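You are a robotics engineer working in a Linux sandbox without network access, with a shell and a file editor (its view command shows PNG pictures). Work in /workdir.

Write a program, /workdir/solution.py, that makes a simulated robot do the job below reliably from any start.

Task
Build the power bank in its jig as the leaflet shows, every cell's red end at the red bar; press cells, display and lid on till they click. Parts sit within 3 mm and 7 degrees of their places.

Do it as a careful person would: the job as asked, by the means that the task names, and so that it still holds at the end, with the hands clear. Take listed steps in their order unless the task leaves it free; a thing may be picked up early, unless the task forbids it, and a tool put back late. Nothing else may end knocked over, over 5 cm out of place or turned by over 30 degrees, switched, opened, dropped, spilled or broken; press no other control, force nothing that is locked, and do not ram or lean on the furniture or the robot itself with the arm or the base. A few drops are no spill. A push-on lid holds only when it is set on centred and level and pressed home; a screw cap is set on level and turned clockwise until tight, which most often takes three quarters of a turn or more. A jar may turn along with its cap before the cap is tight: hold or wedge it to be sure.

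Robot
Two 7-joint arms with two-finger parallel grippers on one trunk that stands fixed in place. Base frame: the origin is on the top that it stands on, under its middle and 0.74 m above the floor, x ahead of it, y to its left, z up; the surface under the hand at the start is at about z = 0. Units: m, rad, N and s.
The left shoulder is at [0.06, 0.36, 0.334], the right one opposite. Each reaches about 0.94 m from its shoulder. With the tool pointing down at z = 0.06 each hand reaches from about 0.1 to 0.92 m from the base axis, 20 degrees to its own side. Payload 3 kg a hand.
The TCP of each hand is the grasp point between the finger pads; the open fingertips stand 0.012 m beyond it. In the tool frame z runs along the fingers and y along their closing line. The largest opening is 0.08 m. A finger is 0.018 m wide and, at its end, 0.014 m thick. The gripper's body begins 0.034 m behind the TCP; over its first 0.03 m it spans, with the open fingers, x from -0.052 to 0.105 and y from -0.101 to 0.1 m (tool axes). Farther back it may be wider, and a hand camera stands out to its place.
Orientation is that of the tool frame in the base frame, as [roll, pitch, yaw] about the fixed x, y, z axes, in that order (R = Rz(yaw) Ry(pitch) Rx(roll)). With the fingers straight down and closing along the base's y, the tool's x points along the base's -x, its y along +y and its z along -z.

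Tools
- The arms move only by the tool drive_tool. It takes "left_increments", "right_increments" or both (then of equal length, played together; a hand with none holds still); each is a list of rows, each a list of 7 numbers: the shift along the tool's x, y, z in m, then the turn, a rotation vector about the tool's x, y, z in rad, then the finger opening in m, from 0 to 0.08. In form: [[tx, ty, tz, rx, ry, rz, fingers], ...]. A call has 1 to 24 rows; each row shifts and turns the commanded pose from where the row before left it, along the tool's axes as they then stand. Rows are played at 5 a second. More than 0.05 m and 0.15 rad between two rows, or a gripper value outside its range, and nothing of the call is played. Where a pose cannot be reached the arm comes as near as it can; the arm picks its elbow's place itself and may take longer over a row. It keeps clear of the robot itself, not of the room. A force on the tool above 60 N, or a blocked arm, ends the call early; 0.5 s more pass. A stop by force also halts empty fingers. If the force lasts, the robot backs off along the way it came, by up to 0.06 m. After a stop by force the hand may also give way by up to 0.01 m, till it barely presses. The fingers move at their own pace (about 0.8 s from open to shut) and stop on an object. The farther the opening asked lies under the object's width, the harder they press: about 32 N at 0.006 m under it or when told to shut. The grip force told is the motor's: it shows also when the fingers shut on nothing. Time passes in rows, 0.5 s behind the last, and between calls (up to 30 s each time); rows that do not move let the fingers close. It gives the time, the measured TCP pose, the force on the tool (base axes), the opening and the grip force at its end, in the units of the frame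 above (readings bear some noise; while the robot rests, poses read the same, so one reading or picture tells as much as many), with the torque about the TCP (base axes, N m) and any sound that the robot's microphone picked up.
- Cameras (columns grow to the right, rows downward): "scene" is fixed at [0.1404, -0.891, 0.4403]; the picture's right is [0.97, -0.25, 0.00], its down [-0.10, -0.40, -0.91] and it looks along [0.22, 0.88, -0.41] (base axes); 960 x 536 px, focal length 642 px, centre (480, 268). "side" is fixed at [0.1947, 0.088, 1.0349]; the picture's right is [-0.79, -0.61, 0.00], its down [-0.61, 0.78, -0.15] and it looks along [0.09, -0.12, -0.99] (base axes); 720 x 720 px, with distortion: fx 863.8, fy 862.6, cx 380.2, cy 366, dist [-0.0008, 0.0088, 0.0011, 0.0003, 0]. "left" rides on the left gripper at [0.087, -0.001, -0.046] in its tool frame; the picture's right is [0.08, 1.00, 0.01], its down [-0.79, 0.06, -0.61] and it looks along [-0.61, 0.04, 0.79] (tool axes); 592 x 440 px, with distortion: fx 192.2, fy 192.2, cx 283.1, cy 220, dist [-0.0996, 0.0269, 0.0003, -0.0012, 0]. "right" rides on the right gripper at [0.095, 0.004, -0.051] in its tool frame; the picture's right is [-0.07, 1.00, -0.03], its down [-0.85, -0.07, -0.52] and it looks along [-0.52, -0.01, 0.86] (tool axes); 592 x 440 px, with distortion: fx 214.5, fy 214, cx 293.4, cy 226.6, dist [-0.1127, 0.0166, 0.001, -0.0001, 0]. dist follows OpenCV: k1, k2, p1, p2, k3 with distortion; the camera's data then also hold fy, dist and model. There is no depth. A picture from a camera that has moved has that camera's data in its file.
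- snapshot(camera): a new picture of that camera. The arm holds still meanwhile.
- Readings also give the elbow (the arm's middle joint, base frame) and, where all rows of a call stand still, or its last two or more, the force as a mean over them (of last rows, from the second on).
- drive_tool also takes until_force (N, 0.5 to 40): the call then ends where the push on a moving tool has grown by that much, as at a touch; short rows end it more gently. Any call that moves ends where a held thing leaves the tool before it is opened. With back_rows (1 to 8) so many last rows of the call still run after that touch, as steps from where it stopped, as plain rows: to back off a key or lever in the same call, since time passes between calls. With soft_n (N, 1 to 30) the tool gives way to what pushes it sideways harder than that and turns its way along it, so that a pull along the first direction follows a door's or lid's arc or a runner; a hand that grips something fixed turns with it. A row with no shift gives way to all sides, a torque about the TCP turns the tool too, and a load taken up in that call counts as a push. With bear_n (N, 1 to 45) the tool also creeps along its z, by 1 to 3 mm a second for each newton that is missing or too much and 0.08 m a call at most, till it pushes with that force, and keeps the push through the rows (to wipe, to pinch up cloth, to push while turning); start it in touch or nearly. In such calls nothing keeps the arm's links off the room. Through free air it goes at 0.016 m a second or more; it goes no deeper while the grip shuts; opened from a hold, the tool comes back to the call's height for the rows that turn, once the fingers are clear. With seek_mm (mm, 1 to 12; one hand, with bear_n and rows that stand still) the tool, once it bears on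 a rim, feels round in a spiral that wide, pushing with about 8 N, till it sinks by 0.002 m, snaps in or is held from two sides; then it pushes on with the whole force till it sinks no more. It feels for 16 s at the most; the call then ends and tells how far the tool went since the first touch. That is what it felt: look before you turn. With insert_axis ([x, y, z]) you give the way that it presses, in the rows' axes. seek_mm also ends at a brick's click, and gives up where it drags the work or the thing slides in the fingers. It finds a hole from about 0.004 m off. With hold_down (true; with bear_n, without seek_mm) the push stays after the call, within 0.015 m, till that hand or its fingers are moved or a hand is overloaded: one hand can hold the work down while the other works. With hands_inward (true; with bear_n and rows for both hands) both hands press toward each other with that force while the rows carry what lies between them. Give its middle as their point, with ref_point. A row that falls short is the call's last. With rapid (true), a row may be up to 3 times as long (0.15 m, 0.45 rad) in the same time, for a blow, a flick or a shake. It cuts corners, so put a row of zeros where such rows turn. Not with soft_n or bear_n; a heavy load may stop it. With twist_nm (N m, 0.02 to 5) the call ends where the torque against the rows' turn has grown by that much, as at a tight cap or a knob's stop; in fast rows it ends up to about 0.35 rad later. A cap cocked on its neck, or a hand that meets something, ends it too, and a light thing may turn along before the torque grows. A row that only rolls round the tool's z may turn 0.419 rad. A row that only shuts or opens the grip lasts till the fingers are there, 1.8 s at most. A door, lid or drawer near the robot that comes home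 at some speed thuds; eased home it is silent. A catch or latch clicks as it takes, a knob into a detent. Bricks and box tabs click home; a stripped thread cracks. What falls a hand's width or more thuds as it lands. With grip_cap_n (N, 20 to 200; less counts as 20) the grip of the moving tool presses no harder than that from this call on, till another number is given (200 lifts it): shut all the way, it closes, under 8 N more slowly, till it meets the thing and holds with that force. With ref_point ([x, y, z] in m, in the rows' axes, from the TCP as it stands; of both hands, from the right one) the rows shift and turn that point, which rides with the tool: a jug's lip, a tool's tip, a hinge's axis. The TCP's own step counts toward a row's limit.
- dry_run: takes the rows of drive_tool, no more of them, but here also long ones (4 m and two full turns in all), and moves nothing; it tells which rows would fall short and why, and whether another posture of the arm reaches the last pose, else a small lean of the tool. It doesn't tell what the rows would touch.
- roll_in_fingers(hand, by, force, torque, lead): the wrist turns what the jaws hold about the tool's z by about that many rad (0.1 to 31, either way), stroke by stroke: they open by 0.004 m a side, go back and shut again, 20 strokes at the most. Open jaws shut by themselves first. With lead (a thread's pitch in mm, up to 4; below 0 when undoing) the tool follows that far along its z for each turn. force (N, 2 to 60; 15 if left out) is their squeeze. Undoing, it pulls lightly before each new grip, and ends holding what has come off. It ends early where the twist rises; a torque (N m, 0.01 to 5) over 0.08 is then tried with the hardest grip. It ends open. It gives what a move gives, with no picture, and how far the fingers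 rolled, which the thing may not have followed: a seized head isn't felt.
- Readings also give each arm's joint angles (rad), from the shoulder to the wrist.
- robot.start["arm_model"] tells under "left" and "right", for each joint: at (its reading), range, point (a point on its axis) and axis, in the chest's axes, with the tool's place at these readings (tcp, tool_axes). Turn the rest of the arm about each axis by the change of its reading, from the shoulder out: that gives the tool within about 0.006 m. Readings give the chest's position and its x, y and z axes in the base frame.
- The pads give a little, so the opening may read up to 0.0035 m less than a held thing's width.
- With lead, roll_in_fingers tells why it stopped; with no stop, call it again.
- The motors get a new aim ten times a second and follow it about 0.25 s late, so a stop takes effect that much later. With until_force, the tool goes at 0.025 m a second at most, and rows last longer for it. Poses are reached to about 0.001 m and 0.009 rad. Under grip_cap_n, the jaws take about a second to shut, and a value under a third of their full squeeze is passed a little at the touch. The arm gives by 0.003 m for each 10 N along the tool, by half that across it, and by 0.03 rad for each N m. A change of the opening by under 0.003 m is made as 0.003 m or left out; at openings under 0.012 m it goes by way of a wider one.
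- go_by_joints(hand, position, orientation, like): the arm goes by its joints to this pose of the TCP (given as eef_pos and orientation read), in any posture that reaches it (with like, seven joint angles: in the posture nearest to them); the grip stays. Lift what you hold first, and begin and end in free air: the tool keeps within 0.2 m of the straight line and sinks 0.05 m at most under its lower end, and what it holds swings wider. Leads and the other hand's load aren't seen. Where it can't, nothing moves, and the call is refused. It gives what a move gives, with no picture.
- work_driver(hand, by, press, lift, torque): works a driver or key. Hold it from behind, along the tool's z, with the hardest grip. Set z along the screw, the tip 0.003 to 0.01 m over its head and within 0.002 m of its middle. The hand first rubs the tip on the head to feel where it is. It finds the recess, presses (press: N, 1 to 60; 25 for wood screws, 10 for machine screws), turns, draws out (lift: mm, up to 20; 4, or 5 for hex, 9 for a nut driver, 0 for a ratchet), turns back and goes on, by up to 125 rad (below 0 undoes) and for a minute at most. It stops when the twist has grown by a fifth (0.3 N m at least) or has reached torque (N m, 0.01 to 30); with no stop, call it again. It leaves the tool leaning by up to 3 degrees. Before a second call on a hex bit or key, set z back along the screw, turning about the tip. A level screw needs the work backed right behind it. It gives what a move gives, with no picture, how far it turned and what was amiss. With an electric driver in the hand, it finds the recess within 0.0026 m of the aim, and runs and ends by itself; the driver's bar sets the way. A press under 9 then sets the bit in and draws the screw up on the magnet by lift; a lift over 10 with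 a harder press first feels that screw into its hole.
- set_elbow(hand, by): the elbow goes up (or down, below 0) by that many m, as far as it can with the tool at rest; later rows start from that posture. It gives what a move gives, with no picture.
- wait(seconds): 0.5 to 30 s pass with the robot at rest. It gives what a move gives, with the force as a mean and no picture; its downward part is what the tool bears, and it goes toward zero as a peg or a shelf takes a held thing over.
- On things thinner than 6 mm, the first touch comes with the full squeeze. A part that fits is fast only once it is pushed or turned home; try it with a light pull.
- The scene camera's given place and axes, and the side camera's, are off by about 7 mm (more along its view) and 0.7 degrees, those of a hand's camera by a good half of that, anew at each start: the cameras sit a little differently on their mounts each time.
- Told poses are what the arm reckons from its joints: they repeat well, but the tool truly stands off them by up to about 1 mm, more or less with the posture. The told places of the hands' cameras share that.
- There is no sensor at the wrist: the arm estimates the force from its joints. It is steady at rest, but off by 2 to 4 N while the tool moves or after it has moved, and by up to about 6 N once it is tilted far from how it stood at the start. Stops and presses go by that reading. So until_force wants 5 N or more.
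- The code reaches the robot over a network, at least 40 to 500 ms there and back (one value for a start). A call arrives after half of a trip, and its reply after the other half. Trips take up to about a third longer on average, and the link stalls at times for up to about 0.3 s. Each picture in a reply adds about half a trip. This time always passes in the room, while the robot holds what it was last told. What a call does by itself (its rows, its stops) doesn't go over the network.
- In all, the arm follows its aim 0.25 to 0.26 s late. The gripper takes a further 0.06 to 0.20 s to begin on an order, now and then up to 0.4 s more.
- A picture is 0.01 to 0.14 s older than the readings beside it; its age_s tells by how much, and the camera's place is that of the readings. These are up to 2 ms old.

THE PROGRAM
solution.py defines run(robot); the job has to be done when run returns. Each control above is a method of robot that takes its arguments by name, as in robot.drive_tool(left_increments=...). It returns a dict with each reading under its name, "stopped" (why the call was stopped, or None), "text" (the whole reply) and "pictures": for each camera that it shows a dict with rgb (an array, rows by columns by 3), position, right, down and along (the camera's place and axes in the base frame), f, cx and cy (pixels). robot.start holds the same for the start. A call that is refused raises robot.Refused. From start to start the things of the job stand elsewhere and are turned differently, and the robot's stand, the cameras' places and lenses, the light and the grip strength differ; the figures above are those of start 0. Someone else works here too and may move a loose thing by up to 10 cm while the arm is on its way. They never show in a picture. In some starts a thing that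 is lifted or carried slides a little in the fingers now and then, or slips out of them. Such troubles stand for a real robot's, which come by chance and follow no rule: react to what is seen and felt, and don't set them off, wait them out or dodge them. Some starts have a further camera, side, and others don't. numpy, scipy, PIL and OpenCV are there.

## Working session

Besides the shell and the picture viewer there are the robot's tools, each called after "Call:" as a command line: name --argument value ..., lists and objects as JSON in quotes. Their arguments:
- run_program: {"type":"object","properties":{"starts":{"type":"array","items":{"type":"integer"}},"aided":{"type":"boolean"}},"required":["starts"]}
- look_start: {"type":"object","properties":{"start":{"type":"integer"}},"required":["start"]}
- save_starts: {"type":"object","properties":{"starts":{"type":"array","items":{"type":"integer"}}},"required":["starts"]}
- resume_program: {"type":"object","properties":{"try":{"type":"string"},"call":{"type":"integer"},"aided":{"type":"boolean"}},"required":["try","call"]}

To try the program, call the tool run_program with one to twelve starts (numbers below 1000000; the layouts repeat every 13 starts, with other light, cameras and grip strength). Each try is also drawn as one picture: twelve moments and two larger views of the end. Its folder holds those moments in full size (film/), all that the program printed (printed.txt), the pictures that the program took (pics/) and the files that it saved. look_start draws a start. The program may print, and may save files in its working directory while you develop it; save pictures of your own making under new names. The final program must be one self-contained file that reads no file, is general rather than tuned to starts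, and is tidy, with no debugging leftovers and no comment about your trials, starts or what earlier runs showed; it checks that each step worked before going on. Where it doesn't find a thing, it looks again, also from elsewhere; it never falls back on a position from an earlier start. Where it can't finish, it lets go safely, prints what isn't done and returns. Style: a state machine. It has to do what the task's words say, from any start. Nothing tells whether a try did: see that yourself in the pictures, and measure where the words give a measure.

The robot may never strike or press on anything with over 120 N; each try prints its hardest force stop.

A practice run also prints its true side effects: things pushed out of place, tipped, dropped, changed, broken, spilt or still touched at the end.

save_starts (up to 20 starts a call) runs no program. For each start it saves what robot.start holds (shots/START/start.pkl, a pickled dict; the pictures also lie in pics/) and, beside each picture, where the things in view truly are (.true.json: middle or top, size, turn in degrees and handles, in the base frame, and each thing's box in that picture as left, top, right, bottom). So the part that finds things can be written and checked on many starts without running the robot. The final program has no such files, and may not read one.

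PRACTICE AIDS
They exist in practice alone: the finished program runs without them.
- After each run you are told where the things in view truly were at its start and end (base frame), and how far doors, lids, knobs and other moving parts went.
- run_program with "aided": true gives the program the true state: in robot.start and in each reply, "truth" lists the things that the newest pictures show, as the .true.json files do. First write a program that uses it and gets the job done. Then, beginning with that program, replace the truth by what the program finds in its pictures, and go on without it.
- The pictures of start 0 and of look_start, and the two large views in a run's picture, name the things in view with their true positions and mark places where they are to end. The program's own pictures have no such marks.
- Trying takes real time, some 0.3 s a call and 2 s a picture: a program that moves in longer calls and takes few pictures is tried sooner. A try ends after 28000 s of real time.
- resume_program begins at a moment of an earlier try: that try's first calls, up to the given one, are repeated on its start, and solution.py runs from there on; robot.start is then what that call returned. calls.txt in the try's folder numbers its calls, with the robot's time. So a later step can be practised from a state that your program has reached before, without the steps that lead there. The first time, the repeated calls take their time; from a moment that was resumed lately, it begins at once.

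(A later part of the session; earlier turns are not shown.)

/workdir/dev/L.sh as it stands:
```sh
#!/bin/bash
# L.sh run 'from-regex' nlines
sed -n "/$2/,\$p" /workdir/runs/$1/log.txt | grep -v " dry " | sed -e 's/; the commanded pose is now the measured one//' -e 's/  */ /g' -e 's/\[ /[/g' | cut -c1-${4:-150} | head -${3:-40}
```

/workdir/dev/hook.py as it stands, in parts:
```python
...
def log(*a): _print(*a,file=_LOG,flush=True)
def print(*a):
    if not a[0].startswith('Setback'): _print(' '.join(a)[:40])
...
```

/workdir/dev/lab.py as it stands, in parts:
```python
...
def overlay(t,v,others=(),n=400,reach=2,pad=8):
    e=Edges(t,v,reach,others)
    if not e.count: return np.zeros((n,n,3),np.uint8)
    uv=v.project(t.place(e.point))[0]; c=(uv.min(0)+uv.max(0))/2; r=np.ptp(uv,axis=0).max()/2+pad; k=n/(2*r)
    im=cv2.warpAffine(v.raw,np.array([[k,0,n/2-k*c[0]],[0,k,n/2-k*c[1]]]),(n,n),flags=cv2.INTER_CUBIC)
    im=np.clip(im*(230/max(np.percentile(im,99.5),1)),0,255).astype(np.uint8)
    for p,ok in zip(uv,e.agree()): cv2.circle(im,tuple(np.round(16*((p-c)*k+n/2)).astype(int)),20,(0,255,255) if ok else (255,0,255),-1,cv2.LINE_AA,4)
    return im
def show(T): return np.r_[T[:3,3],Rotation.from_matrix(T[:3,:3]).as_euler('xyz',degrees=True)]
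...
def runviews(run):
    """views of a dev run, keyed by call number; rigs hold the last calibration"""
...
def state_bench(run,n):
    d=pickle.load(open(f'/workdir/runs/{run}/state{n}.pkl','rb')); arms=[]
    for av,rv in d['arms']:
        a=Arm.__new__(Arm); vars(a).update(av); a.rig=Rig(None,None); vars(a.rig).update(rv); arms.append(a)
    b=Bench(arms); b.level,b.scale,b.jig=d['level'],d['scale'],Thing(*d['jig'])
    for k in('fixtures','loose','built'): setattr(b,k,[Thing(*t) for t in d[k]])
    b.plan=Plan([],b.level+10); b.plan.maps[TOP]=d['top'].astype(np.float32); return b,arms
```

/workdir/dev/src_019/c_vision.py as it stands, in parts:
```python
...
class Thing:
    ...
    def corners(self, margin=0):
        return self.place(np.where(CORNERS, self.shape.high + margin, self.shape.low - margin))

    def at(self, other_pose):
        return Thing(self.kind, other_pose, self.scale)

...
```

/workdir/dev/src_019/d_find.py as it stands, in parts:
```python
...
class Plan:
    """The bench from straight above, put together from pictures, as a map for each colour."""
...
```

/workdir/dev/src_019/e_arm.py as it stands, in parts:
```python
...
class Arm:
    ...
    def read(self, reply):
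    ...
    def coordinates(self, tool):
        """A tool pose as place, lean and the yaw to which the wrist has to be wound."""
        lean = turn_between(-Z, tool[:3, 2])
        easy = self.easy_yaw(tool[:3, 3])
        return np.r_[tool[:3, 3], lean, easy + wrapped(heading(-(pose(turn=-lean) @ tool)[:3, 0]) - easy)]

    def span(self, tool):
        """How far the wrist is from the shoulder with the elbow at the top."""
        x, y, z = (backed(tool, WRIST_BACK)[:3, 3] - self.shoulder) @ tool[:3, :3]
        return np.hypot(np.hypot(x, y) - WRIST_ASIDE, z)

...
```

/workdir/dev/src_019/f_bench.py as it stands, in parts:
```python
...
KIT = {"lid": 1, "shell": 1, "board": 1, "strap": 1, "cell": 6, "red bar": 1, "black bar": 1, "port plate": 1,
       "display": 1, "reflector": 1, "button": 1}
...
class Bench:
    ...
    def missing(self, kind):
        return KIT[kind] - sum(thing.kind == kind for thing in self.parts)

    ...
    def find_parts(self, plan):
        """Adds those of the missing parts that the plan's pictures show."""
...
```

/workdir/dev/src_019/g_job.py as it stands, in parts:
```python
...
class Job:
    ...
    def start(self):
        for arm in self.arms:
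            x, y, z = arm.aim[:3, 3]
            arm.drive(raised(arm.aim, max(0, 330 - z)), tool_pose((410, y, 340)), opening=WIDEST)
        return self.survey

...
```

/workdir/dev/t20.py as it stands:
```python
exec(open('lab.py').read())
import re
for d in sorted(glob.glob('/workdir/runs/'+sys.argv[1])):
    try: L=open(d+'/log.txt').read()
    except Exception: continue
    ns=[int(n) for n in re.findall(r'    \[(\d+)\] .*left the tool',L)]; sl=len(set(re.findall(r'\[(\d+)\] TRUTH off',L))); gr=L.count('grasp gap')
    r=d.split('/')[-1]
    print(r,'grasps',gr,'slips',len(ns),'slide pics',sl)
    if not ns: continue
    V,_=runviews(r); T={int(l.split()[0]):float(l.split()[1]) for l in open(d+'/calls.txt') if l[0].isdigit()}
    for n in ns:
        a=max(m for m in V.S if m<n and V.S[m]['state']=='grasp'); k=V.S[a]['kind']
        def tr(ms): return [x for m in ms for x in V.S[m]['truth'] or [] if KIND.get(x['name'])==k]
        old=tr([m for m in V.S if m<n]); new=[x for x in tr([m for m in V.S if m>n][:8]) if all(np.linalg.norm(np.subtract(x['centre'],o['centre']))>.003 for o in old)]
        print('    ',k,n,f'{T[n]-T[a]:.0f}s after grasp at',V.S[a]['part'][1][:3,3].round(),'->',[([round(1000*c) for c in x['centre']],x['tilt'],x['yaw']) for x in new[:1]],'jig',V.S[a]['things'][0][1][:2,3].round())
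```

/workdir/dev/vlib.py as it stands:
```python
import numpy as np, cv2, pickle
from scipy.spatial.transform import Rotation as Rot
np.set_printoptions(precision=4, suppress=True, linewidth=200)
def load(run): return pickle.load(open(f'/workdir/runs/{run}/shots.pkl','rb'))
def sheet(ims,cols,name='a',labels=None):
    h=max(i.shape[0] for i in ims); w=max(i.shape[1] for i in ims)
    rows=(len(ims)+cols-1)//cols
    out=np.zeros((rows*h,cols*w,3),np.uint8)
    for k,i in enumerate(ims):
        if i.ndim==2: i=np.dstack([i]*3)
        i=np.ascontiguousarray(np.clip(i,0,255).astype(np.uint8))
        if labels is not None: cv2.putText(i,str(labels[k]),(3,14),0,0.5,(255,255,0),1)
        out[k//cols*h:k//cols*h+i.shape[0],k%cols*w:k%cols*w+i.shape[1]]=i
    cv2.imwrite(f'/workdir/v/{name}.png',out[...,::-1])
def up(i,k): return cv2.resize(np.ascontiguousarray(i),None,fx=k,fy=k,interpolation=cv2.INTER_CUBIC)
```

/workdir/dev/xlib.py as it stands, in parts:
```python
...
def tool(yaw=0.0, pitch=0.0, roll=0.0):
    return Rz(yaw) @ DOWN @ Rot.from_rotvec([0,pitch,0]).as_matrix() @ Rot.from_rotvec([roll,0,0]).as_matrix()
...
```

```bash
cd /workdir && tail -15 runs/019_start49/log.txt | cut -c1-250; tail -5 runs/019_start49/calls.txt | cut -c1-200; cat runs/019_start49/printed.txt | tail; ls -la runs/019_start49; cd dev; python t20.py '019_*' | cut -c1-170
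```

```text
    [174] feel [0.44 0.46 0.04] z 27.76 F [-0.8 -0.9  5.5] gap 1.10
    base [179, 182] [-0.43  0.42 -0.02] 0.99
    verdict True [ 0.7  -0.09] felt True share 0.95
== step 2 black bar call 182 t 479
    [185] untwist
    sight [189, 192] [-0.03 -0.17 -0.23  0.    0.   -0.11] [0.95 0.94] foot 4.38
    sight [189, 192, 195] [-0.06  0.   -0.01 -0.   -0.    0.01] [0.95 0.94 0.91] foot 4.37
    home 2 [ 0.38 -0.56  0.32 -2.06  0.46  3.49]
  approach left grip 2 at 0 cost 0.5 drop 0.0 [367. 239.  21.] [ 0.   -0.   -1.49] [-0.   -0.   -1.66]
    [198] feel [-0.51  0.16 -0.51] z 20.75 F [ 0.7 -1.8  1.8] gap 14.30
  grasp gap-width -1.32 hold [  0.04  -0.   -24.37  -0.     0.05  -0.  ]
    [204] sabotage left the tool at [304. 142.  62.]
  !! bring [204] the left arm was stopped: SABOTAGE: the held thing left the tool
  recover -> next_step
== step 2 black bar call 207 t 499
215 271.2 s drive_tool
216 271.3 s snapshot
217 271.5 s dry_run
218 272.9 s drive_tool
219 273.0 s snapshot
total 25264
drwxr-xr-x  4 agent agent     4096 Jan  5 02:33 .
drwxr-xr-x 69 agent agent     4096 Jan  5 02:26 ..
-rw-r--r--  1 agent agent     4552 Jan  1  1970 calls.txt
drwxr-xr-x  2 agent agent     4096 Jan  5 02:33 film
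-rw-r--r--  1 agent agent  1509960 Jan  1  1970 film.png
-rw-r--r--  1 agent agent     2440 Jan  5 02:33 log.txt
drwxr-xr-x  2 agent agent     4096 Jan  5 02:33 pics
-rw-r--r--  1 agent agent        0 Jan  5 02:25 printed.txt
-rw-r--r--  1 agent agent     2150 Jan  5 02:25 rigs.pkl
-rw-r--r--  1 agent agent   104004 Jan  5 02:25 solution.py
-rw-r--r--  1 agent agent   830782 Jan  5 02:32 state118.pkl
-rw-r--r--  1 agent agent   830773 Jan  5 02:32 state150.pkl
-rw-r--r--  1 agent agent   830787 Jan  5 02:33 state182.pkl
-rw-r--r--  1 agent agent   830601 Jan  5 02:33 state207.pkl
-rw-r--r--  1 agent agent 20886535 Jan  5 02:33 views.pkl
019_start39 grasps 24 slips 10 slide pics 4
     shell 187 34s after grasp at [452. -60.   0.] -> [([299, -68, 23], 2, -84.0)] jig [299. -65.]
     board 281 6s after grasp at [ 391. -221.   11.] -> [([329, -176, 13], 27, -84.0)] jig [299. -65.]
     port plate 359 8s after grasp at [ 264. -249.    4.] -> [([306, -161, 18], 25, -64.0)] jig [299. -65.]
     cell 488 8s after grasp at [186. -12.   9.] -> [([290, 14, 25], 36, -85.0)] jig [299. -65.]
     strap 822 8s after grasp at [ 325. -273.   10.] -> [([296, -41, 29], 0, -84.0)] jig [299. -65.]
     display 852 6s after grasp at [ 344. -456.   -0.] -> [([350, -365, 7], 171, -125.0)] jig [299. -65.]
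     reflector 894 6s after grasp at [ 248. -211.    3.] -> [] jig [299. -65.]
     reflector 932 8s after grasp at [ 247. -212.    3.] -> [([271, -256, 11], 89, 58.0)] jig [299. -65.]
     button 1035 7s after grasp at [ 286. -395.   -1.] -> [([288, -218, 11], 0, -151.0)] jig [299. -65.]
     button 1072 6s after grasp at [ 287. -218.    3.] -> [([287, -131, 27], 83, 174.0)] jig [299. -65.]
019_start40 grasps 16 slips 6 slide pics 89
     port plate 824 7s after grasp at [ 247. -352.   -1.] -> [([275, -302, 3], 85, -86.0)] jig [ 297. -172.]
     cell 903 6s after grasp at [352.  42.   9.] -> [([292, -89, 21], 24, -87.0)] jig [ 297. -172.]
     strap 1621 5s after grasp at [ 310. -381.    6.] -> [([307, -279, 17], 17, -91.0)] jig [ 297. -172.]
     display 1664 6s after grasp at [ 228. -224.   -5.] -> [([275, -238, 23], 37, 118.0)] jig [ 297. -172.]
     button 1763 5s after grasp at [ 229. -523.   -6.] -> [([304, -587, 0], 90, -19.0)] jig [ 297. -172.]
     button 1814 8s after grasp at [ 303. -587.   -8.] -> [([289, -488, 0], 90, 79.0)] jig [ 297. -172.]
019_start41 grasps 26 slips 8 slide pics 80
     cell 299 5s after grasp at [408. 193.   9.] -> [([409, 220, 9], 162, 86.0)] jig [329.  37.]
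     strap 622 6s after grasp at [ 305. -160.    7.] -> [([317, -39, 27], 2, -97.0)] jig [329.  37.]
     display 657 4s after grasp at [ 551. -240.   -3.] -> [] jig [329.  37.]
     display 690 8s after grasp at [ 551. -238.   -4.] -> [([397, 59, 2], 0, -171.0)] jig [329.  37.]
     reflector 1052 5s after grasp at [ 408. -300.   -3.] -> [([410, -296, 2], 0, 50.0)] jig [329.  37.]
     reflector 1085 7s after grasp at [ 409. -296.   -3.] -> [([341, -36, 19], 0, 18.0)] jig [329.  37.]
     button 1114 5s after grasp at [124. -74.  -3.] -> [([214, -49, 3], 0, 153.0)] jig [329.  37.]
     button 1149 5s after grasp at [214. -49.  -3.] -> [([211, -69, 3], 180, 123.0)] jig [329.  37.]
019_start43 grasps 26 slips 11 slide pics 23
     red bar 168 6s after grasp at [490. 217.  -6.] -> [([340, 34, 10], 0, -91.0)] jig [303.  10.]
     black bar 194 5s after grasp at [448. 218.  -6.] -> [([413, 185, 3], 21, -91.0)] jig [303.  10.]
     board 239 5s after grasp at [ 375. -154.    2.] -> [([369, -146, 7], 0, -91.0)] jig [303.  10.]
     port plate 300 7s after grasp at [ 238. -165.   -6.] -> [([301, -85, 11], 0, -91.0)] jig [303.  10.]
     cell 329 6s after grasp at [374. 165.   4.] -> [([304, 94, 17], 5, -90.0)] jig [303.  10.]
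     strap 596 6s after grasp at [ 298. -200.    1.] -> [([299, -6, 23], 13, -94.0)] jig [303.  10.]
     display 657 4s after grasp at [ 144. -160.  -10.] -> [] jig [303.  10.]
     display 697 5s after grasp at [ 143. -160.  -10.] -> [([141, -157, -5], 0, 112.0)] jig [303.  10.]
     reflector 918 6s after grasp at [ 218. -211.   -6.] -> [([260, -158, 0], 0, -112.0)] jig [303.  10.]
     button 1001 5s after grasp at [230.  73. -11.] -> [([237, 56, -4], 90, 21.0)] jig [303.  10.]
     lid 1043 5s after grasp at [ 388. -333.   -7.] -> [([390, -336, 8], 2, 12.0)] jig [303.  10.]
019_start44 grasps 8 slips 2 slide pics 68
     red bar 174 6s after grasp at [463. 232.  -4.] -> [([327, 41, 17], 6, -90.0)] jig [293.  20.]
     board 793 5s after grasp at [ 369. -146.    3.] -> [([341, -109, 0], 7, -90.0)] jig [293.  20.]
019_start45 grasps 20 slips 4 slide pics 8
     black bar 203 7s after grasp at [421. 203.  -6.] -> [([225, -84, 39], 23, -97.0)] jig [299. -36.]
     port plate 278 7s after grasp at [ 217. -204.   -5.] -> [([270, -154, 0], 79, -97.0)] jig [299. -36.]
     cell 360 7s after grasp at [394.  48.  -0.] -> [([309, 47, 17], 27, -90.0)] jig [299. -36.]
     cell 742 3s after grasp at [426. 326.  -0.] -> [([426, 343, 0], 153, 80.0)] jig [299. -36.]
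019_start46 grasps 20 slips 7 slide pics 0
     black bar 195 7s after grasp at [452. 194.  -4.] -> [([380, 98, 9], 87, -75.0)] jig [328. -22.]
     port plate 392 6s after grasp at [ 235. -222.   -4.] -> [([259, -209, -3], 90, -3.0)] jig [328. -22.]
     cell 495 7s after grasp at [386. 191.   5.] -> [([342, 83, 8], 171, 97.0)] jig [328. -22.]
     strap 767 8s after grasp at [ 294. -247.    2.] -> [([319, -63, 19], 3, -86.0)] jig [328. -22.]
     display 896 7s after grasp at [ 492. -125.   -8.] -> [([445, -123, -3], 180, -114.0)] jig [328. -22.]
     reflector 1027 9s after grasp at [249. -28.  -8.] -> [([311, -74, 25], 3, -60.0)] jig [328. -22.]
     button 1143 6s after grasp at [ 203. -103.   -8.] -> [([208, -96, -3], 90, 50.0)] jig [328. -22.]
019_start47 grasps 19 slips 7 slide pics 7
     port plate 268 5s after grasp at [ 245. -240.   -0.] -> [([257, -225, 11], 0, -21.0)] jig [322. -70.]
     cell 340 6s after grasp at [412.  78.  10.] -> [([378, 85, 10], 38, -117.0)] jig [322. -70.]
     cell 500 4s after grasp at [338. 288.   6.] -> [([323, 310, 5], 27, -78.0)] jig [322. -70.]
     strap 662 6s after grasp at [ 303. -279.    7.] -> [([317, -142, 29], 0, -95.0)] jig [322. -70.]
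     reflector 705 6s after grasp at [ 434. -415.   -4.] -> [([377, -266, 5], 0, -69.0)] jig [322. -70.]
     reflector 738 6s after grasp at [ 377. -265.   -0.] -> [([327, -298, 8], 90, -120.0)] jig [322. -70.]
     button 784 6s after grasp at [ 548. -295.   -4.] -> [([485, -196, 2], 90, -39.0)] jig [322. -70.]
019_start48 grasps 24 slips 3 slide pics 91
     black bar 208 6s after grasp at [408. 229.   1.] -> [([295, 88, 20], 90, -88.0)] jig [288.   9.]
     cell 391 7s after grasp at [389. 373.   6.] -> [([342, 268, 11], 36, -55.0)] jig [288.   9.]
     strap 2040 6s after grasp at [ 308. -200.    7.] -> [([302, -137, 9], 1, -86.0)] jig [288.   9.]
019_start49 grasps 3 slips 1 slide pics 1
     black bar 204 5s after grasp at [367. 239.  -4.] -> [([336, 196, 5], 19, -87.0)] jig [259.  -9.]
019_start50 grasps 17 slips 9 slide pics 11
     black bar 205 6s after grasp at [423. 220.  -2.] -> [([300, 81, 17], 91, -75.0)] jig [293.   6.]
     port plate 331 8s after grasp at [ 244. -174.   -2.] -> [([295, -82, 14], 1, -88.0)] jig [293.   6.]
     cell 360 6s after grasp at [356. 166.   7.] -> [([317, 129, 3], 9, -90.0)] jig [293.   6.]
     strap 944 7s after grasp at [ 301. -203.    4.] -> [([293, -3, 23], 12, -88.0)] jig [293.   6.]
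     display 990 6s after grasp at [ 362. -353.   -6.] -> [([326, -173, 3], 0, -101.0)] jig [293.   6.]
     display 1023 6s after grasp at [ 326. -173.   -2.] -> [([312, -102, 7], 0, -96.0)] jig [293.   6.]
     reflector 1314 7s after grasp at [163.  20.  -6.] -> [([213, -34, -1], 0, 130.0)] jig [293.   6.]
     reflector 1352 7s after grasp at [213. -34.  -6.] -> [([312, -69, 17], 0, -167.0)] jig [293.   6.]
     button 1406 5s after grasp at [ 371. -299.   -6.] -> [([388, -311, -1], 90, 69.0)] jig [293.   6.]
019_start51 grasps 20 slips 11 slide pics 0
     red bar 174 6s after grasp at [397. 198.   2.] -> [([330, -54, 16], 0, -84.0)] jig [300. -81.]
     board 234 4s after grasp at [ 391. -263.    9.] -> [([387, -257, 14], 0, -82.0)] jig [300. -81.]
     port plate 300 5s after grasp at [ 267. -294.    2.] -> [([277, -271, 12], 0, -9.0)] jig [300. -81.]
     cell 368 6s after grasp at [292. 182.  11.] -> [([294, 49, 7], 45, -83.0)] jig [300. -81.]
     cell 454 1s after grasp at [284. 233.  11.] -> [] jig [300. -81.]
     cell 537 3s after grasp at [ 99. 114.   7.] -> [([107, 107, 7], 27, -131.0)] jig [300. -81.]
     strap 733 6s after grasp at [ 327. -317.    8.] -> [([316, -188, 21], 23, -84.0)] jig [300. -81.]
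     display 801 7s after grasp at [ 335. -243.    2.] -> [([322, -130, 23], 0, 108.0)] jig [300. -81.]
     display 828 5s after grasp at [ 322. -130.   18.] -> [([313, -134, 22], 0, 94.0)] jig [300. -81.]
     reflector 889 8s after grasp at [ 353. -440.   -3.] -> [([346, -360, 7], 0, 127.0)] jig [300. -81.]
     button 940 6s after grasp at [ 171. -243.   -2.] -> [([289, -137, 26], 0, -37.0)] jig [300. -81.]
```

```bash
cd /workdir && dev/L.sh 019_start40 '== step 1 ' 45 170
```

```text
== step 1 red bar call 151 t 424
 sight [157, 160] [-4.04 0.31 -1.94 -0. -0. -0.22] [0.85 0.91] foot 3.81
 sight [157, 160, 164] [-5.02 0.05 -0.03 -0. -0. -0.04] [0.86 0.9 0.82] foot 3.78
 home 2 [0.1 0.61 0.47 -2.56 -2.39 7.28]
 approach left grip 2 at -54 cost 3.2 drop 0.0 [463. 92. 23.] [-0.2 -0.01 -1.51] [-0.2 -0.01 -1.51]
 [167] feel [0.59 0.3 -0.02] z 23.33 F [-0.6 -0.3 -0.4] gap 13.90
 grasp gap-width -1.00 hold [51.2 0. -35.33 -0. 11.19 0. ]
 [173] TRUTH off [14.12 -0.22 -2.61] tilt 2
 bring hold change [0.05 0. 0. -0. 0. -0.61]
 home 3 [-0.14 0.05 -0.32 2.17 -0.32 -1.36]
 [177] feel [0.46 -0.55 10.13] z 40.10 F [-1.9 0.5 0.2] gap 1.40
 [181] TRUTH off [13.59 0.89 -2.59] tilt 2
 bring hold change [0.03 0.07 0. 0. 0. -0.08]
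 home 3 [0.05 -0.28 0.17 1.25 -2.06 -0.55]
 [185] feel [-0.65 -0.92 9.93] z 39.90 F [-0.7 0.3 -0.7] gap 1.40
 [189] TRUTH off [13.44 0.05 -2.74] tilt 3
 bring hold change [0.02 0.01 0. 0. 0. 0. ]
 home 1 [-0.14 -0.15 -0.13 -6.93 1.48 -0.37]
 [191] feel [1.06 -0.01 10.13] z 40.10 F [0.2 0.2 -0.4] gap 1.40
 [195] TRUTH off [13.9 0.47 -2.88] tilt 3
 bring hold change [0.02 0.02 0. 0. 0. -0. ]
 home 3 [0.12 -0.09 -0.23 1.81 7.02 -1.29]
 [199] feel [0.17 -1.19 10.12] z 40.10 F [-2.2 1.3 -0.5] gap 1.40
 [203] TRUTH off [13.95 0.22 -2.66] tilt 3
 bring hold change [0.02 0.01 0. 0. 0. 0.01]
 home 2 [-0.17 -0.17 -0.34 -1. 2.9 2.27]
 [206] feel [0.09 0.72 10.12] z 40.10 F [0.5 0.4 0.4] gap 1.40
 !! insert [207] the red bar doesn't go in
 [211] TRUTH off [13.64 0.24 -2.46] tilt 34
 [214] TRUTH off [13.3 -0.02 -2.3 ] tilt 35
 base [211, 214] [0.15 -0.19 0. ] 0.93
 recover -> bring
 [217] TRUTH off [13.17 0.61 -2.46] tilt 3
 bring hold change [0.04 0. 0. 0. 0. -0.03]
 home 1 [-0.2 0.17 -0.55 2.29 -2.93 -1.11]
 [219] feel [-0.76 -0.67 9.81] z 39.80 F [0.4 0.9 -1.3] gap 1.40
 [223] TRUTH off [13.82 0.04 -2.69] tilt 3
 bring hold change [0.02 -0.02 0. 0. 0. 0.01]
 home 1 [0.07 0. 0.15 2.28 -2.96 -1.29]
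 [225] feel [0.93 0.95 9.9 ] z 39.90 F [-0.6 1.4 0.9] gap 1.40
 [229] TRUTH off [13.69 0.43 -2.73] tilt 2
 bring hold change [0.02 -0.01 0. 0. 0. -0.03]
 home 2 [0.05 0.32 -0.16 -0.62 -4.95 -0.35]
 [232] feel [0.79 -0.34 10.1 ] z 40.09 F [-0.8 2.3 1.1] gap 1.40
 [236] TRUTH off [13.19 0.33 -1.95] tilt 2
```

```bash
cd /workdir/dev && cat > t21.py <<'E'
exec(open('lab.py').read())
V,rigs=runviews('019_start40')
ims=[]
for n in (157,160,164,173):
    v=V[n]; t=v.part
    x=[x for x in v.s['truth'] if x['name']=='red contact bar'][0]; print(n,t.middle,1000*np.array(x['centre']),x['yaw'],x['size'])
    if n==173: t=t.at(v.tool@v.s['hold'])
    ims.append(overlay(t,v,v.things,n=600,pad=30))
sheet(ims,2)
E
python t21.py
```

```text
157 [466.84  25.77   9.41] [466.  49.   7.] -86.0 [0.14, 0.002, 0.018]
160 [466.84  25.77   9.41] [466.  49.   7.] -86.0 [0.14, 0.002, 0.018]
164 [466.87  29.82   7.47] [466.  49.   7.] -86.0 [0.14, 0.002, 0.018]
173 [466.61  34.84   7.44] [ 330. -130.   39.] -86.0 [0.14, 0.002, 0.018]
```

View /workdir/v/a.png

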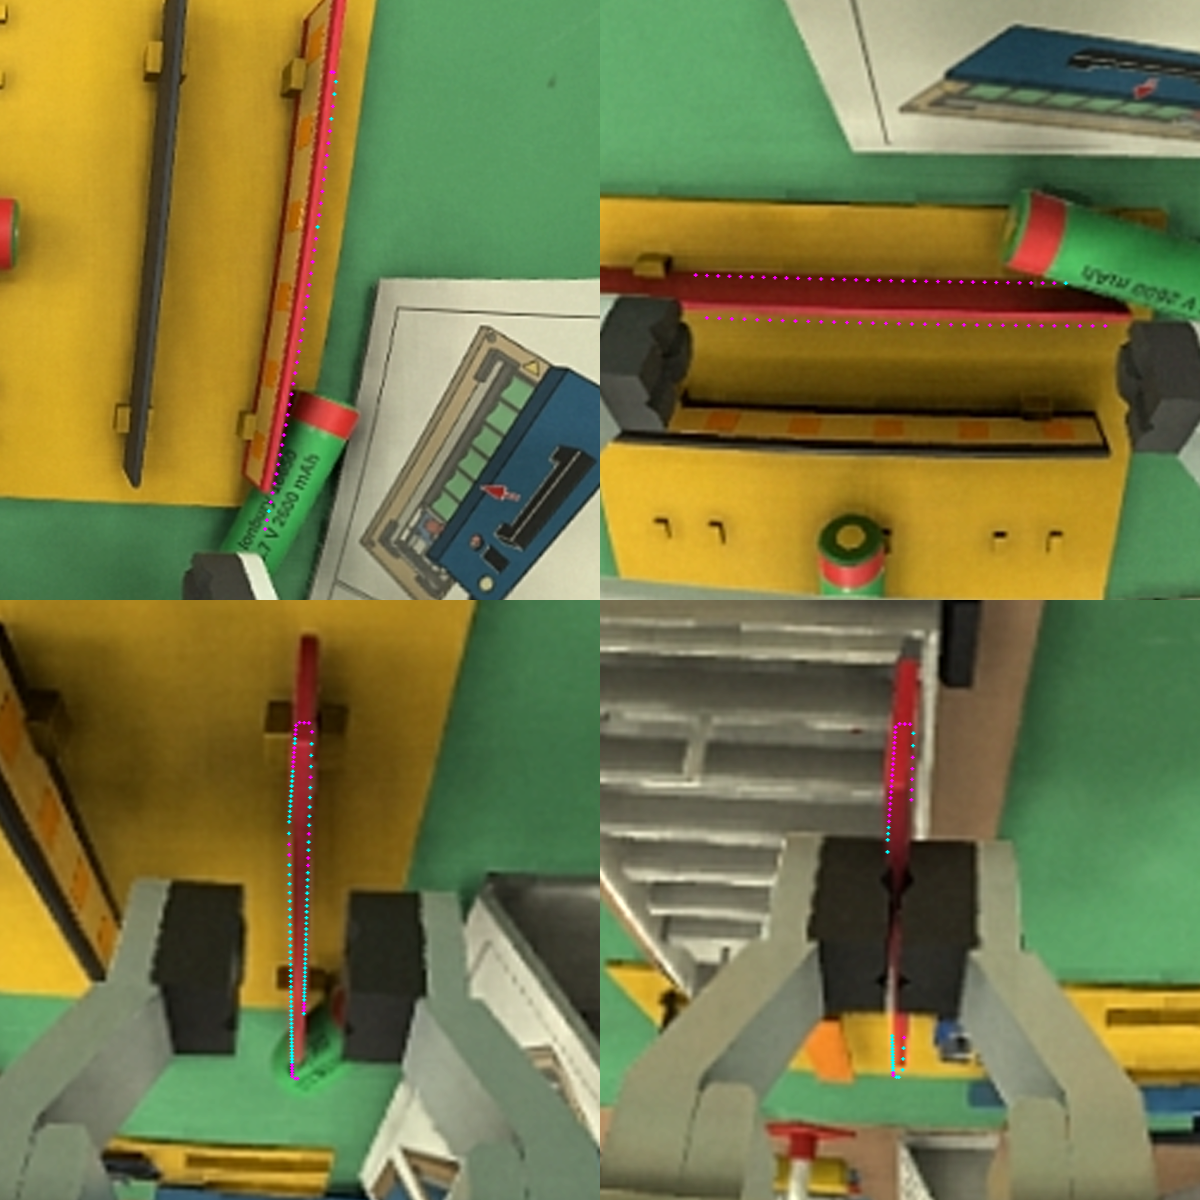

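```bash
cd /workdir/dev && cat > t22.py <<'E'
exec(open('lab.py').read())
import resource
V,rigs=runviews('019_start49'); b,arms=state_bench('019_start49',207)
vs=[V[n] for n in V.S if n>207]; print([v.n for v in vs], [k for k in KIT if b.missing(k)])
t=time.time(); p=Plan(vs,b.level+10); print(time.time()-t); b.find_parts(p); print(time.time()-t,[k for k in KIT if b.missing(k)],resource.getrusage(0).ru_maxrss/1e3)
E
timeout 250 python t22.py; cd ..; dev/L.sh 019_start39 '== step 10 ' 32 190
```

```text
[210, 213, 216, 219] ['black bar']
0.302396297454834
3.2687463760375977 [] 371.488
== step 10 cell call 677 t 1054
 make_room -> approach
 sight [682, 685] [0.16 0.11 0.43 0. 0. 0.4 ] [0.84 0.83] foot 0.51
 sight [682, 685, 688] [-0.04 -0.15 -0.09 -0. -0. -0.06] [0.85 0.81 0.7 ] foot 0.42
 home 2 [0.68 0. -0.38 -1.99 -2.59 -0.5 ]
 approach left grip 65 at 0 cost 2.9 drop 6.0 [234. 285. 22.] [0.22 0.21 -0.81] [0. -0. -1.51]
 [691] feel [-0.6 -0.19 -0.31] z 21.50 F [1.2 -0.6 0. ] gap 72.10
 grasp gap-width -1.23 hold [0.51 0. -13.58 0. 0. 180. ]
 !! bring [697] the left hand has no clear way
 recover -> bring
 !! bring [701] the left hand has no clear way
 [702] left hand out of reach, approached as far as the arm can: row 4 (row 4: joint 2, 4 at its end (1 is at the shoulder); short by 0.006 m and 0.0 rad)
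 recover -> bring
 !! bring [705] the left hand has no clear way
 recover -> bring
 !! bring [709] the left hand has no clear way
 recover -> bring
 !! bring [713] the left hand has no clear way
 recover -> bring
 !! bring [717] the left hand has no clear way
 recover -> bring
 !! bring [721] the left hand has no clear way
 recover -> bring
 !! bring [725] the left hand has no clear way
 recover -> bring
 [730] left hand out of reach, approached as far as the arm can: row 4 (row 4: the arm would meet the robot's body; short by 0.018 m and 0.07 rad)
 bring hold change [-0.11 -0.46 -0. 0. -0. 0.03]
 [733] feel [-55.68 10.55 145.2 ] z 165.28 F [0.2 -0.3 1.1] gap 63.30
 [734] heard: thud
 lay_aside -> next_step
== step 10 cell call 735 t 1105
 sight [740, 743] [-0.18 4.9 1.54 -0.04 17.42 2.37] [0.03 0.08] foot 145.09
```

```bash
cd /workdir; dev/L.sh 019_start40 '== step 6 ' 14 190; grep -A12 '== step 6 ' runs/019_start40/log.txt | grep dry | head -3;  dev/L.sh 019_start46 '== step 15 ' 14 190;  grep -A16 '== step 15 ' runs/019_start46/log.txt | grep dry | head -3; dev/L.sh 019_start47 '== step 12 ' 8 190; grep -A16 '== step 10 ' runs/019_start39/log.txt | grep dry | head -3
```

```text
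== step 6 cell call 980 t 1413
 sight [986, 989] [-0.08 -0.21 0.43 0. 0. 0.11] [0.84 0.74] foot 5.06
 sight [986, 989, 992] [-0.08 -0.18 -0.47 0. 0. -0.03] [0.85 0.73 0.93] foot 4.59
 home 2 [0.48 -0.49 0.29 3.09 1.34 1.86]
 approach left grip 65 at 0 cost 1.2 drop 7.0 [249. 36. 22.] [0. -0. -1.51] [0. -0. -1.51]
 [995] feel [0.39 -0.4 0.09] z 22.20 F [-1.5 1.3 0.5] gap 75.70
 grasp gap-width -0.99 hold [-0.28 0. -13.68 0. 0. -0. ]
 !! bring [1001] the left hand has no clear way
 base [1032, 1074] [-0.11 -0.21 -0.04] 0.93 [-0.02 -0.78 0.18] 0.81
 recover -> bring
 !! bring [1077] the left hand has no clear way
 base [1081, 1105] [-0.02 -0.05 0.01] 0.99 [-0.02 -0.03 0.15] 0.79
 recover -> bring
 !! bring [1108] the left hand has no clear way
    [999] dry left hand would fall short: row 2, 3 (row 2: joint 1, 2 at its end (1 is at the shoulder); short by 0.011 m and 0.0 rad; another posture of the arm reaches the last pose)
    [1000] dry left hand would fall short: row 3, 4, 5 (row 3: joint 1, 2 at its end (1 is at the shoulder); short by 0.005 m and 0.0 rad; another posture of the arm reaches the last pose)
    [1001] dry left hand would fall short: row 4, 5 (row 4: joint 1, 2 at its end (1 is at the shoulder); short by 0.059 m and 0.0 rad; another posture of the arm reaches the last pose)
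== step 15 lid call 1193 t 1619
 make_room -> approach
 sight [1199, 1202] [0.67 -0.16 0.93 -0.18 -0.02 -0.31] [0.36 0.61] foot 0.98
 sight [1199, 1202, 1205] [-0.04 0.1 -0.4 0.52 -0. -0.01] [0.36 0.63 0.64] foot 0.30
 home 1 [0.05 0.37 -0.17 -2.05 -0.46 -4.22]
 approach left grip 65 at 0 cost 1.5 drop 6.0 [348. 103. 16.] [0.02 -0.06 -1.27] [0. -0. -1.26]
 [1207] feel [0.3 0.26 -0.45] z 15.70 F [0.3 -0.5 2.2] gap 69.90
 grasp gap-width -1.22 hold [-0.58 -0. -13.72 -0. 0. 0. ]
 !! bring [1210] the left hand has no clear way
 recover -> bring
 !! bring [1211] the left hand has no clear way
 recover -> bring
 !! bring [1212] the left hand has no clear way
 recover -> bring
== step 12 display call 680 t 1003
 !! make_room [680] no hand gets at the display
 recover -> next_step
== step 12 display call 681 t 1015
 !! make_room [681] no hand gets at the display
 recover -> next_step
== step 12 display call 682 t 1028
 !! make_room [682] no hand gets at the display
    [678] dry left hand would fall short: row 2, 4, 5, 6 (row 2: joint 4 at its end (1 is at the shoulder); short by 0.008 m and 0.017 rad; another posture of the arm reaches the last pose)
    [695] dry left hand would fall short: row 2, 3 (row 2: the arm would meet the robot's body; short by 0.084 m and 0.506 rad; another posture of the arm reaches the last pose)
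    [696] dry left hand would fall short: row 2, 3, 4, 5 (row 2: the arm would meet the robot's body; short by 0.145 m and 0.0 rad; another posture of the arm reaches the last pose)
```

```bash
free -m; cat /sys/fs/cgroup/memory.max /sys/fs/cgroup/memory.peak /sys/fs/cgroup/memory.events 2>/dev/null; dmesg 2>/dev/null | tail -5; nproc; df -h /workdir | tail -1; du -sh /workdir/runs; cd /workdir; grep -B1 -A22 '== step 10 ' runs/019_start39/log.txt | grep dry | cut -c1-200 | head -12; python - <<'E'
import pickle,numpy as np
np.set_printoptions(precision=3,suppress=True)
s=pickle.load(open('/workdir/shots/0/start.pkl','rb'))
for h in('left','right'):
  for k,v in s['arm_model'][h].items(): print(h,k,v)
E
```

```text
               total        used        free      shared  buff/cache   available
Mem:            3983         360        2554          13        1306        3623
Swap:              0           0           0
2
/dev/vda        252G  9.0G   73G  12% /
7.3G	/workdir/runs
    [678] dry left hand would fall short: row 2, 4, 5, 6 (row 2: joint 4 at its end (1 is at the shoulder); short by 0.008 m and 0.017 rad; another posture of the arm reaches the last pose)
    [695] dry left hand would fall short: row 2, 3 (row 2: the arm would meet the robot's body; short by 0.084 m and 0.506 rad; another posture of the arm reaches the last pose)
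    [696] dry left hand would fall short: row 2, 3, 4, 5 (row 2: the arm would meet the robot's body; short by 0.145 m and 0.0 rad; another posture of the arm reaches the last pose)
    [697] dry left hand would fall short: row 2, 3, 4, 5 (row 2: the arm would meet the robot's body; short by 0.047 m and 0.0 rad; another posture of the arm reaches the last pose)
    [699] dry left hand would fall short: row 2, 3 (row 2: the arm would meet the robot's body; short by 0.074 m and 0.454 rad; another posture of the arm reaches the last pose)
    [700] dry left hand would fall short: row 2, 3, 4, 5 (row 2: the arm would meet the robot's body; short by 0.13 m and 0.0 rad; another posture of the arm reaches the last pose)
    [701] dry left hand would fall short: row 2, 3, 4, 5 (row 2: the arm would meet the robot's body; short by 0.055 m and 0.0 rad; another posture of the arm reaches the last pose)
    [703] dry left hand would fall short: row 1, 2 (row 1: the arm would meet the robot's body; short by 0.071 m and 0.419 rad; another posture of the arm reaches the last pose)
    [704] dry left hand would fall short: row 1, 2, 3, 4 (row 1: the arm would meet the robot's body; short by 0.131 m and 0.0 rad; another posture of the arm reaches the last pose)
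    [705] dry left hand would fall short: row 1, 2, 3, 4 (row 1: the arm would meet the robot's body; short by 0.035 m and 0.0 rad; another posture of the arm reaches the last pose)
    [809] dry right hand would fall short: row 3 (row 3: joint 4 at its end (1 is at the shoulder); short by 0.034 m and 0.0 rad; another posture of the arm reaches the last pose)
left at [0.31486, 0.23579, 0.10088, 1.92475, -0.02845, 0.98262, 0.429]
left range [[-2.86234, 2.86234], [-1.72788, 1.72788], [-2.86234, 2.86234], [0.10472, 3.03687], [-2.86234, 2.86234], [-0.57596, 3.12414], [-3.64774, 2.07694]]
left point [[0.06, 0.36, 0.0], [0.06, 0.36, 0.0], [0.1302, 0.3371, 0.3073], [0.2035, 0.3045, 0.2881], [0.5367, 0.1549, 0.1436], [0.5367, 0.1549, 0.1436], [0.6167, 0.1184, 0.0366]]
left axis [[0.0, 0.0, -1.0], [0.3096, 0.9509, 0.0], [-0.2221, 0.0723, -0.9723], [0.4011, 0.9157, -0.0235], [-0.7567, 0.3457, 0.555], [0.4156, 0.9095, 0.0002], [0.0, -0.0002, 1.0]]
left slides [False, False, False, False, False, False, False]
left tcp [0.6167, 0.1184, -0.0634]
left tool_axes [[-1.0, -0.0004, 0.0], [-0.0004, 1.0, 0.0002], [0.0, 0.0002, -1.0]]
right at [0.0295, -0.37751, 0.07837, 2.66442, 0.03683, 0.85364, 0.07522]
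right range [[-2.86234, 2.86234], [-1.72788, 1.72788], [-2.86234, 2.86234], [0.10472, 3.03687], [-2.86234, 2.86234], [-0.57596, 3.12414], [-3.64774, 2.07694]]
right point [[0.06, -0.36, 0.0], [0.06, -0.36, 0.0], [-0.0565, -0.3634, 0.2938], [0.0198, -0.3547, 0.3241], [0.3622, -0.3251, 0.134], [0.3622, -0.3251, 0.134], [0.4499, -0.3183, 0.027]]
right axis [[0.0, 0.0, 1.0], [-0.0294, 0.9996, 0.0], [-0.3685, -0.0108, 0.9296], [-0.1021, 0.9944, -0.0289], [0.7517, 0.0581, -0.657], [-0.0781, 0.9969, -0.0011], [0.0004, -0.0011, -1.0]]
right slides [False, False, False, False, False, False, False]
right tcp [0.45, -0.3184, -0.073]
right tool_axes [[-1.0, -0.003, -0.0004], [-0.003, 1.0, -0.0011], [0.0004, -0.0011, -1.0]]
```

```bash
cd /workdir/dev && cat > t23.py <<'E'
exec(open('lab.py').read())
for run,a,b in (('019_start40',930,1110),('019_start39',640,745)):
    V,rigs=runviews(run); bench,arms=state_bench(run,sorted(int(f.split('state')[-1][:-4]) for f in glob.glob(f'/workdir/runs/{run}/state*'))[0])
    for n,s in V.S.items():
        if a<n<b:
            v=V[n]; arm=[x for x in arms if x.name==s['hand']][0]; print(n,s['state'],s['hand'],arm.coordinates(v.tool),s['q'],round(arm.span(v.tool)))
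E
python t23.py
```

```text
939 check left [303.69 -98.65  60.03  -0.04   0.4    0.     0.09] [ 2.85 -1.44 -1.83  2.09 -1.17  1.19  1.73] 473
946 approach right [356.11 -22.78  57.74  -0.4   -0.     0.     1.58] [-1.09 -0.82  2.09  2.29  0.65  0.9  -1.08] 433
949 approach right [215.9  -23.95  57.73  -0.4   -0.     0.     1.58] [-0.69 -0.69  2.02  2.51  0.69  0.87 -0.87] 367
952 approach right [295.17 -88.35  49.1   -0.     0.09   0.     1.58] [-1.11 -0.43  2.16  2.69  1.1   0.5  -1.54] 294
956 grasp right [293.52 -88.85  34.84   0.     0.1   -0.     1.58] [-1.17 -0.48  2.24  2.67  1.18  0.51 -1.6 ] 297
960 bring right [291.76 -89.44  59.62  -0.01   0.     0.     1.63] [-1.01 -0.39  2.12  2.74  1.07  0.38 -1.52] 278
977 check right [264.62 -82.91  58.7   -0.29   0.27   0.     0.83] [-0.91 -0.67  1.97  2.55  0.85  0.99 -0.53] 347
980 check right [355.47 -62.29  58.39  -0.4   -0.02   0.     1.63] [-1.08 -0.75  2.08  2.42  0.6   0.78 -1.13] 398
986 approach left [321.08 -20.07  59.13   0.4    0.02  -0.    -1.51] [ 2.86 -1.72 -1.63  2.14 -1.59  1.98  0.38] 453
989 approach left [223.77 -10.05  58.94   0.26   0.3   -0.    -0.71] [ 2.79 -1.43 -1.78  2.33 -1.24  1.46  1.19] 400
992 approach left [249.67  35.77  36.21   0.    -0.     0.    -1.51] [ 2.52 -1.38 -1.85  2.62 -1.73  1.26  0.49] 301
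997 grasp left [249.25  35.92  22.22   0.     0.    -0.    -1.51] [ 2.53 -1.4  -1.9   2.61 -1.76  1.26  0.5 ] 306
1032 recover left [ 317.73 -100.52   60.77   -0.04    0.4     0.      0.09] [ 2.86 -1.44 -1.82  2.05 -1.16  1.2   1.7 ] 484
1074 recover left [397.3  -91.66  60.61  -0.04   0.4    0.     0.09] [ 2.85 -1.44 -1.83  1.88 -1.1   1.27  1.53] 528
1081 recover left [ 350.39 -100.54   60.17   -0.04    0.4     0.      0.09] [ 2.86 -1.46 -1.82  1.98 -1.14  1.24  1.64] 504
1105 recover left [361.49 -99.74  60.58  -0.04   0.4    0.     0.09] [ 2.86 -1.45 -1.82  1.95 -1.13  1.25  1.61] 510
642 approach left [307.    87.57  63.94   0.18  -0.36   0.    -2.67] [ 0.62  0.17  0.21  2.71 -1.25  0.45 -0.65] 279
645 approach left [369.8  -37.55  63.74   0.18  -0.36   0.    -2.67] [ 0.67  0.42  0.28  2.31 -1.02  0.61 -0.85] 415
648 approach left [384.87  41.55  36.3    0.    -0.01   0.    -2.67] [ 0.27  0.43  0.4   2.48 -0.6   0.3  -1.45] 378
653 grasp left [385.66  39.19  17.97   0.     0.    -0.    -2.67] [ 0.31  0.49  0.35  2.45 -0.65  0.28 -1.42] 385
658 bring left [313.96 -75.12  58.65   0.3    0.03  -0.     0.11] [ 1.01  0.48  0.06  2.16 -0.2   0.8   1.34] 479
674 check left [ 368.97 -124.28   64.85    0.4     0.05   -0.     -1.46] [ 0.78  0.69  0.3   1.78 -0.39  1.1  -0.16] 567
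677 check left [ 229.82 -139.78   64.75    0.4     0.05   -0.     -1.46] [ 0.89  0.61  0.39  1.96 -0.34  1.04  0.04] 527
682 approach left [219.75 189.73  64.36   0.29   0.28  -0.    -0.81] [ 0.52 -0.01  0.3   2.96  0.01  0.59 -0.01] 237
685 approach left [320.75 286.07  64.73   0.29   0.28  -0.    -0.81] [ 0.26  0.05  0.07  2.86 -0.33  0.61 -0.18] 265
688 approach left [237.65 282.85  36.     0.22   0.21  -0.    -0.81] [-0.58 -1.32  1.94  3.    1.62  1.38 -1.18] 183
693 grasp left [233.98 285.3   22.02   0.22   0.21  -0.    -0.81] [-0.61 -1.32  2.01  2.98  1.67  1.36 -1.19] 186
731 bring left [310.82 282.38 186.77   0.22   0.21  -0.    -0.82] [-0.77 -1.32  1.32  2.84  0.97  1.5  -1.26] 245
740 approach left [346.44 302.59 207.25  -0.18   0.25   0.     1.48] [-1.21 -1.4   1.25  2.73  1.14  1.84  0.65] 269
743 approach left [346.9  198.82 183.36  -0.04   0.53   0.     0.7 ] [-1.11 -1.12  1.44  2.5   1.    1.78  0.25] 349
```

```bash
cd /workdir; cat runs/01[89]_*/log.txt | grep -E '^    \[[0-9]+\] ' | grep -vE '\] (feel|dry|TRUTH|untwist|sabotage|seek)' | sed -E 's/^    \[[0-9]+\] //; s/-?[0-9]+(\.[0-9]+)?/N/g; s/(left|right)/H/g' | sort | uniq -c | sort -rn | cut -c1-330 | head -40; grep -c . /dev/null; cat runs/01[89]_*/log.txt | grep ' dry ' | sed -E 's/.*\(row [0-9]+: //; s/;.*//' | sort | uniq -c | sort -rn | head -20
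```

```text
    148 hardest press of base, trunk or arm so far: N N
    107 heard: snap
     20 stopped in row N (H hand): the force on the tool passed its limit at N N (the readings are from after the stop); the commanded pose is now the measured one
     10 stopped in row N (H hand): the held thing H the tool; the commanded pose is now the measured one
      3 heard: snap / stopped in row N (H hand): the force on the tool passed its limit at N N (the readings are from after the stop); the commanded pose is now the measured one
      3 heard: pop
      3 H hand out of reach, approached as far as the arm can: row N (row N: joint N, N at its end (N is at the shoulder); short by N m and N rad)
      2 stopped in row N (H hand): the arm was blocked (arm near the robot's body); the commanded pose is now the measured one
      2 H hand out of reach, approached as far as the arm can: row N (row N: the arm would meet the robot's body; short by N m and N rad)
      2 H hand out of reach, approached as far as the arm can: row N (row N: joint N at its end (N is at the shoulder); short by N m and N rad)
      1 the H wrist leant on something, up to N N / stopped in row N (H hand): the arm was blocked (hand on something outside); the commanded pose is now the measured one
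      1 the H wrist leant on something, up to N N / hardest press of base, trunk or arm so far: N N / stopped in row N (H hand): the arm was blocked (hand on something outside); the commanded pose is now the measured one
      1 the H wrist leant on something, up to N N / hardest press of base, trunk or arm so far: N N
      1 heard: thud / stopped in row N (H hand): the held thing H the tool; the commanded pose is now the measured one
      1 heard: thud
      1 H hand out of reach, approached as far as the arm can: row N (row N: the arm would meet the robot's body; short by N m and N rad) / hardest press of base, trunk or arm so far: N N
0
    235 the arm would meet the robot's body
     92 the arm would meet the other arm
     48 joint 1, 2 at its end (1 is at the shoulder)
     46 joint 4 at its end (1 is at the shoulder)
     19 joint 2, 4 at its end (1 is at the shoulder)
     12 joint 4, 7 at its end (1 is at the shoulder)
     11 joint 1 at its end (1 is at the shoulder)
      5 joint 6, 7 at its end (1 is at the shoulder)
      5 joint 1, 4 at its end (1 is at the shoulder)
      3 joint 3, 4, 7 at its end (1 is at the shoulder)
      1 the arm is stretched
      1 joint 4, 6 at its end (1 is at the shoulder)
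      1 joint 1, 7 at its end (1 is at the shoulder)
```

```bash
cd /workdir/dev && cat > t24.py <<'E'
exec(open('lab.py').read())
b,arms=state_bench('019_start47',680)
for t in b.loose: print(t.kind,show(t.pose),t.corners()[:,2].min()-b.level)
V,rigs=runviews('019_start47')
for n,s in V.S.items():
    for x in s['truth'] or []:
        if x['name'] in('charge display','power bank lid') and n in(12,15,18,21,668,671,674,677,680): print(n,x['name'],x['centre'],x['tilt'],x['yaw'])
b,arms=state_bench('019_start48',[int(l.split()[5]) for l in open('/workdir/runs/019_start48/log.txt') if l.startswith('== step 12')][0])
for t in b.loose: print(t.kind,show(t.pose),t.corners()[:,2].min()-b.level)
E
python t24.py; cd ..;  dev/L.sh 019_start41 '== step 10 ' 36 150 | grep -E 'approach|!!|room|feel'; grep -B3 -A3 'force' runs/019_start43/log.txt | grep -B4 -A2 -E '10[0-9](\.[0-9])? N' | cut -c1-260 | head -20
```

```text
lid [ 260.83 -409.87   -0.84    0.      0.    -56.77] 3.268738765222694
reflector [ 434.02 -415.45   -3.95   -0.      0.     -0.02] 0.15932376220028255
button [ 548.21 -295.4    -4.39    0.      0.     -0.07] -0.2823666498135493
display [ 329.9  -174.28    0.31    0.     -0.     83.09] 4.420607992271915
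671 power bank lid [0.261, -0.41, 0.014] 2 -57.0
674 power bank lid [0.261, -0.41, 0.014] 2 -57.0
677 power bank lid [0.261, -0.41, 0.014] 2 -57.0
680 power bank lid [0.261, -0.41, 0.014] 2 -57.0
lid [ 459.33 -282.57    2.63    8.38   -0.      9.25] 0.15936815568490825
cell [ 143.23  200.15    6.39   -0.      0.   -166.97] 0.7206882468995657
display [ 180.7  -285.11   -2.69   -0.     -0.    130.11] 0.22493222296892323
reflector [ 401.59 -339.81   -2.38    0.     -0.      0.  ] 0.5319149084828765
button [392.44  75.4   -2.74  -0.     0.     1.36] 0.17648719358006293
black bar [   2.59 -247.76    6.46    0.      1.73 -177.59] 7.396268308082799
strap [425.97 -43.92  -1.75   0.07  -0.01  14.46] 1.1510581158741555
cell [425.86  20.42   6.38  -0.     0.   -43.97] 0.7058323595332041
 make_room -> approach
 approach left grip 18 at 0 cost 7.9 drop 6.0 [167. 231. 15.] [0.42 0.27 -1. ] [0.15 0.48 -0.31]
 [532] feel [1.21 -0.71 1.71] z 17.12 F [0.8 -0.2 1.2] gap 24.50
 !! grasp [532] the fingers met something beside the cell
 make_room -> approach
 approach left grip 18 at 0 cost 8.1 drop 6.0 [173. 221. 15.] [0.42 0.27 -1. ] [0.15 0.48 -0.3 ]
 [553] feel [0.3 -0.11 -0.1 ] z 14.87 F [0.4 0.6 1.8] gap 24.50
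 [561] feel [0.85 -0.68 2.17] z 15.04 F [1.2 0.6 1.4] gap 16.40
 approach left grip 65 at 0 cost 1.4 drop 6.5 [395. 372. 19.] [0. -0. 1.28] [-0. 0. -1.64]
 [575] feel [0.39 -0.49 -0. ] z 19.24 F [0. 0. 0.6] gap 70.30
 [585] feel [0.32 -0.23 0.2 ] z 35.36 F [0.4 0.7 3.6] gap 60.90
 [591] feel [-0.03 -0.12 11.04] z 41.76 F [0.9 -1. -0.1] gap 22.00
 [592] feel [0. -0.38 2.3 ] z 41.56 F [-0.3 0.1 5.5] gap 22.00
 [593] feel [0.15 -0.53 2.6 ] z 39.36 F [-1. 0.4 5.6] gap 22.00
 [594] feel [0.2 -1.03 2.1 ] z 36.36 F [-2.3 -1.6 4.7] gap 22.00
--
    [1580] feel [-0.36  5.32 11.59] z 39.59 F [-7.3  3.1 31. ] gap 50.90
    [1581] feel [-0.78  6.51 13.99] z 39.49 F [-13.7   5.7  38.3] gap 49.80
    [1582] feel [-1.11  7.27 15.28] z 39.49 F [-13.2   9.3  38.6] gap 49.80
    [1583] stopped in row 2 (right hand): the force on the tool passed its limit at 108 N (the readings are from after the stop); the commanded pose is now the measured one
    [1583] feel [-0.44  8.37 17.62] z 40.58 F [ 2.  -2.7  4.3] gap 52.20
    base [1587, 1590] [ 0.  0. -0.] 0.0 [-0.  0.  0.] 0.0
```

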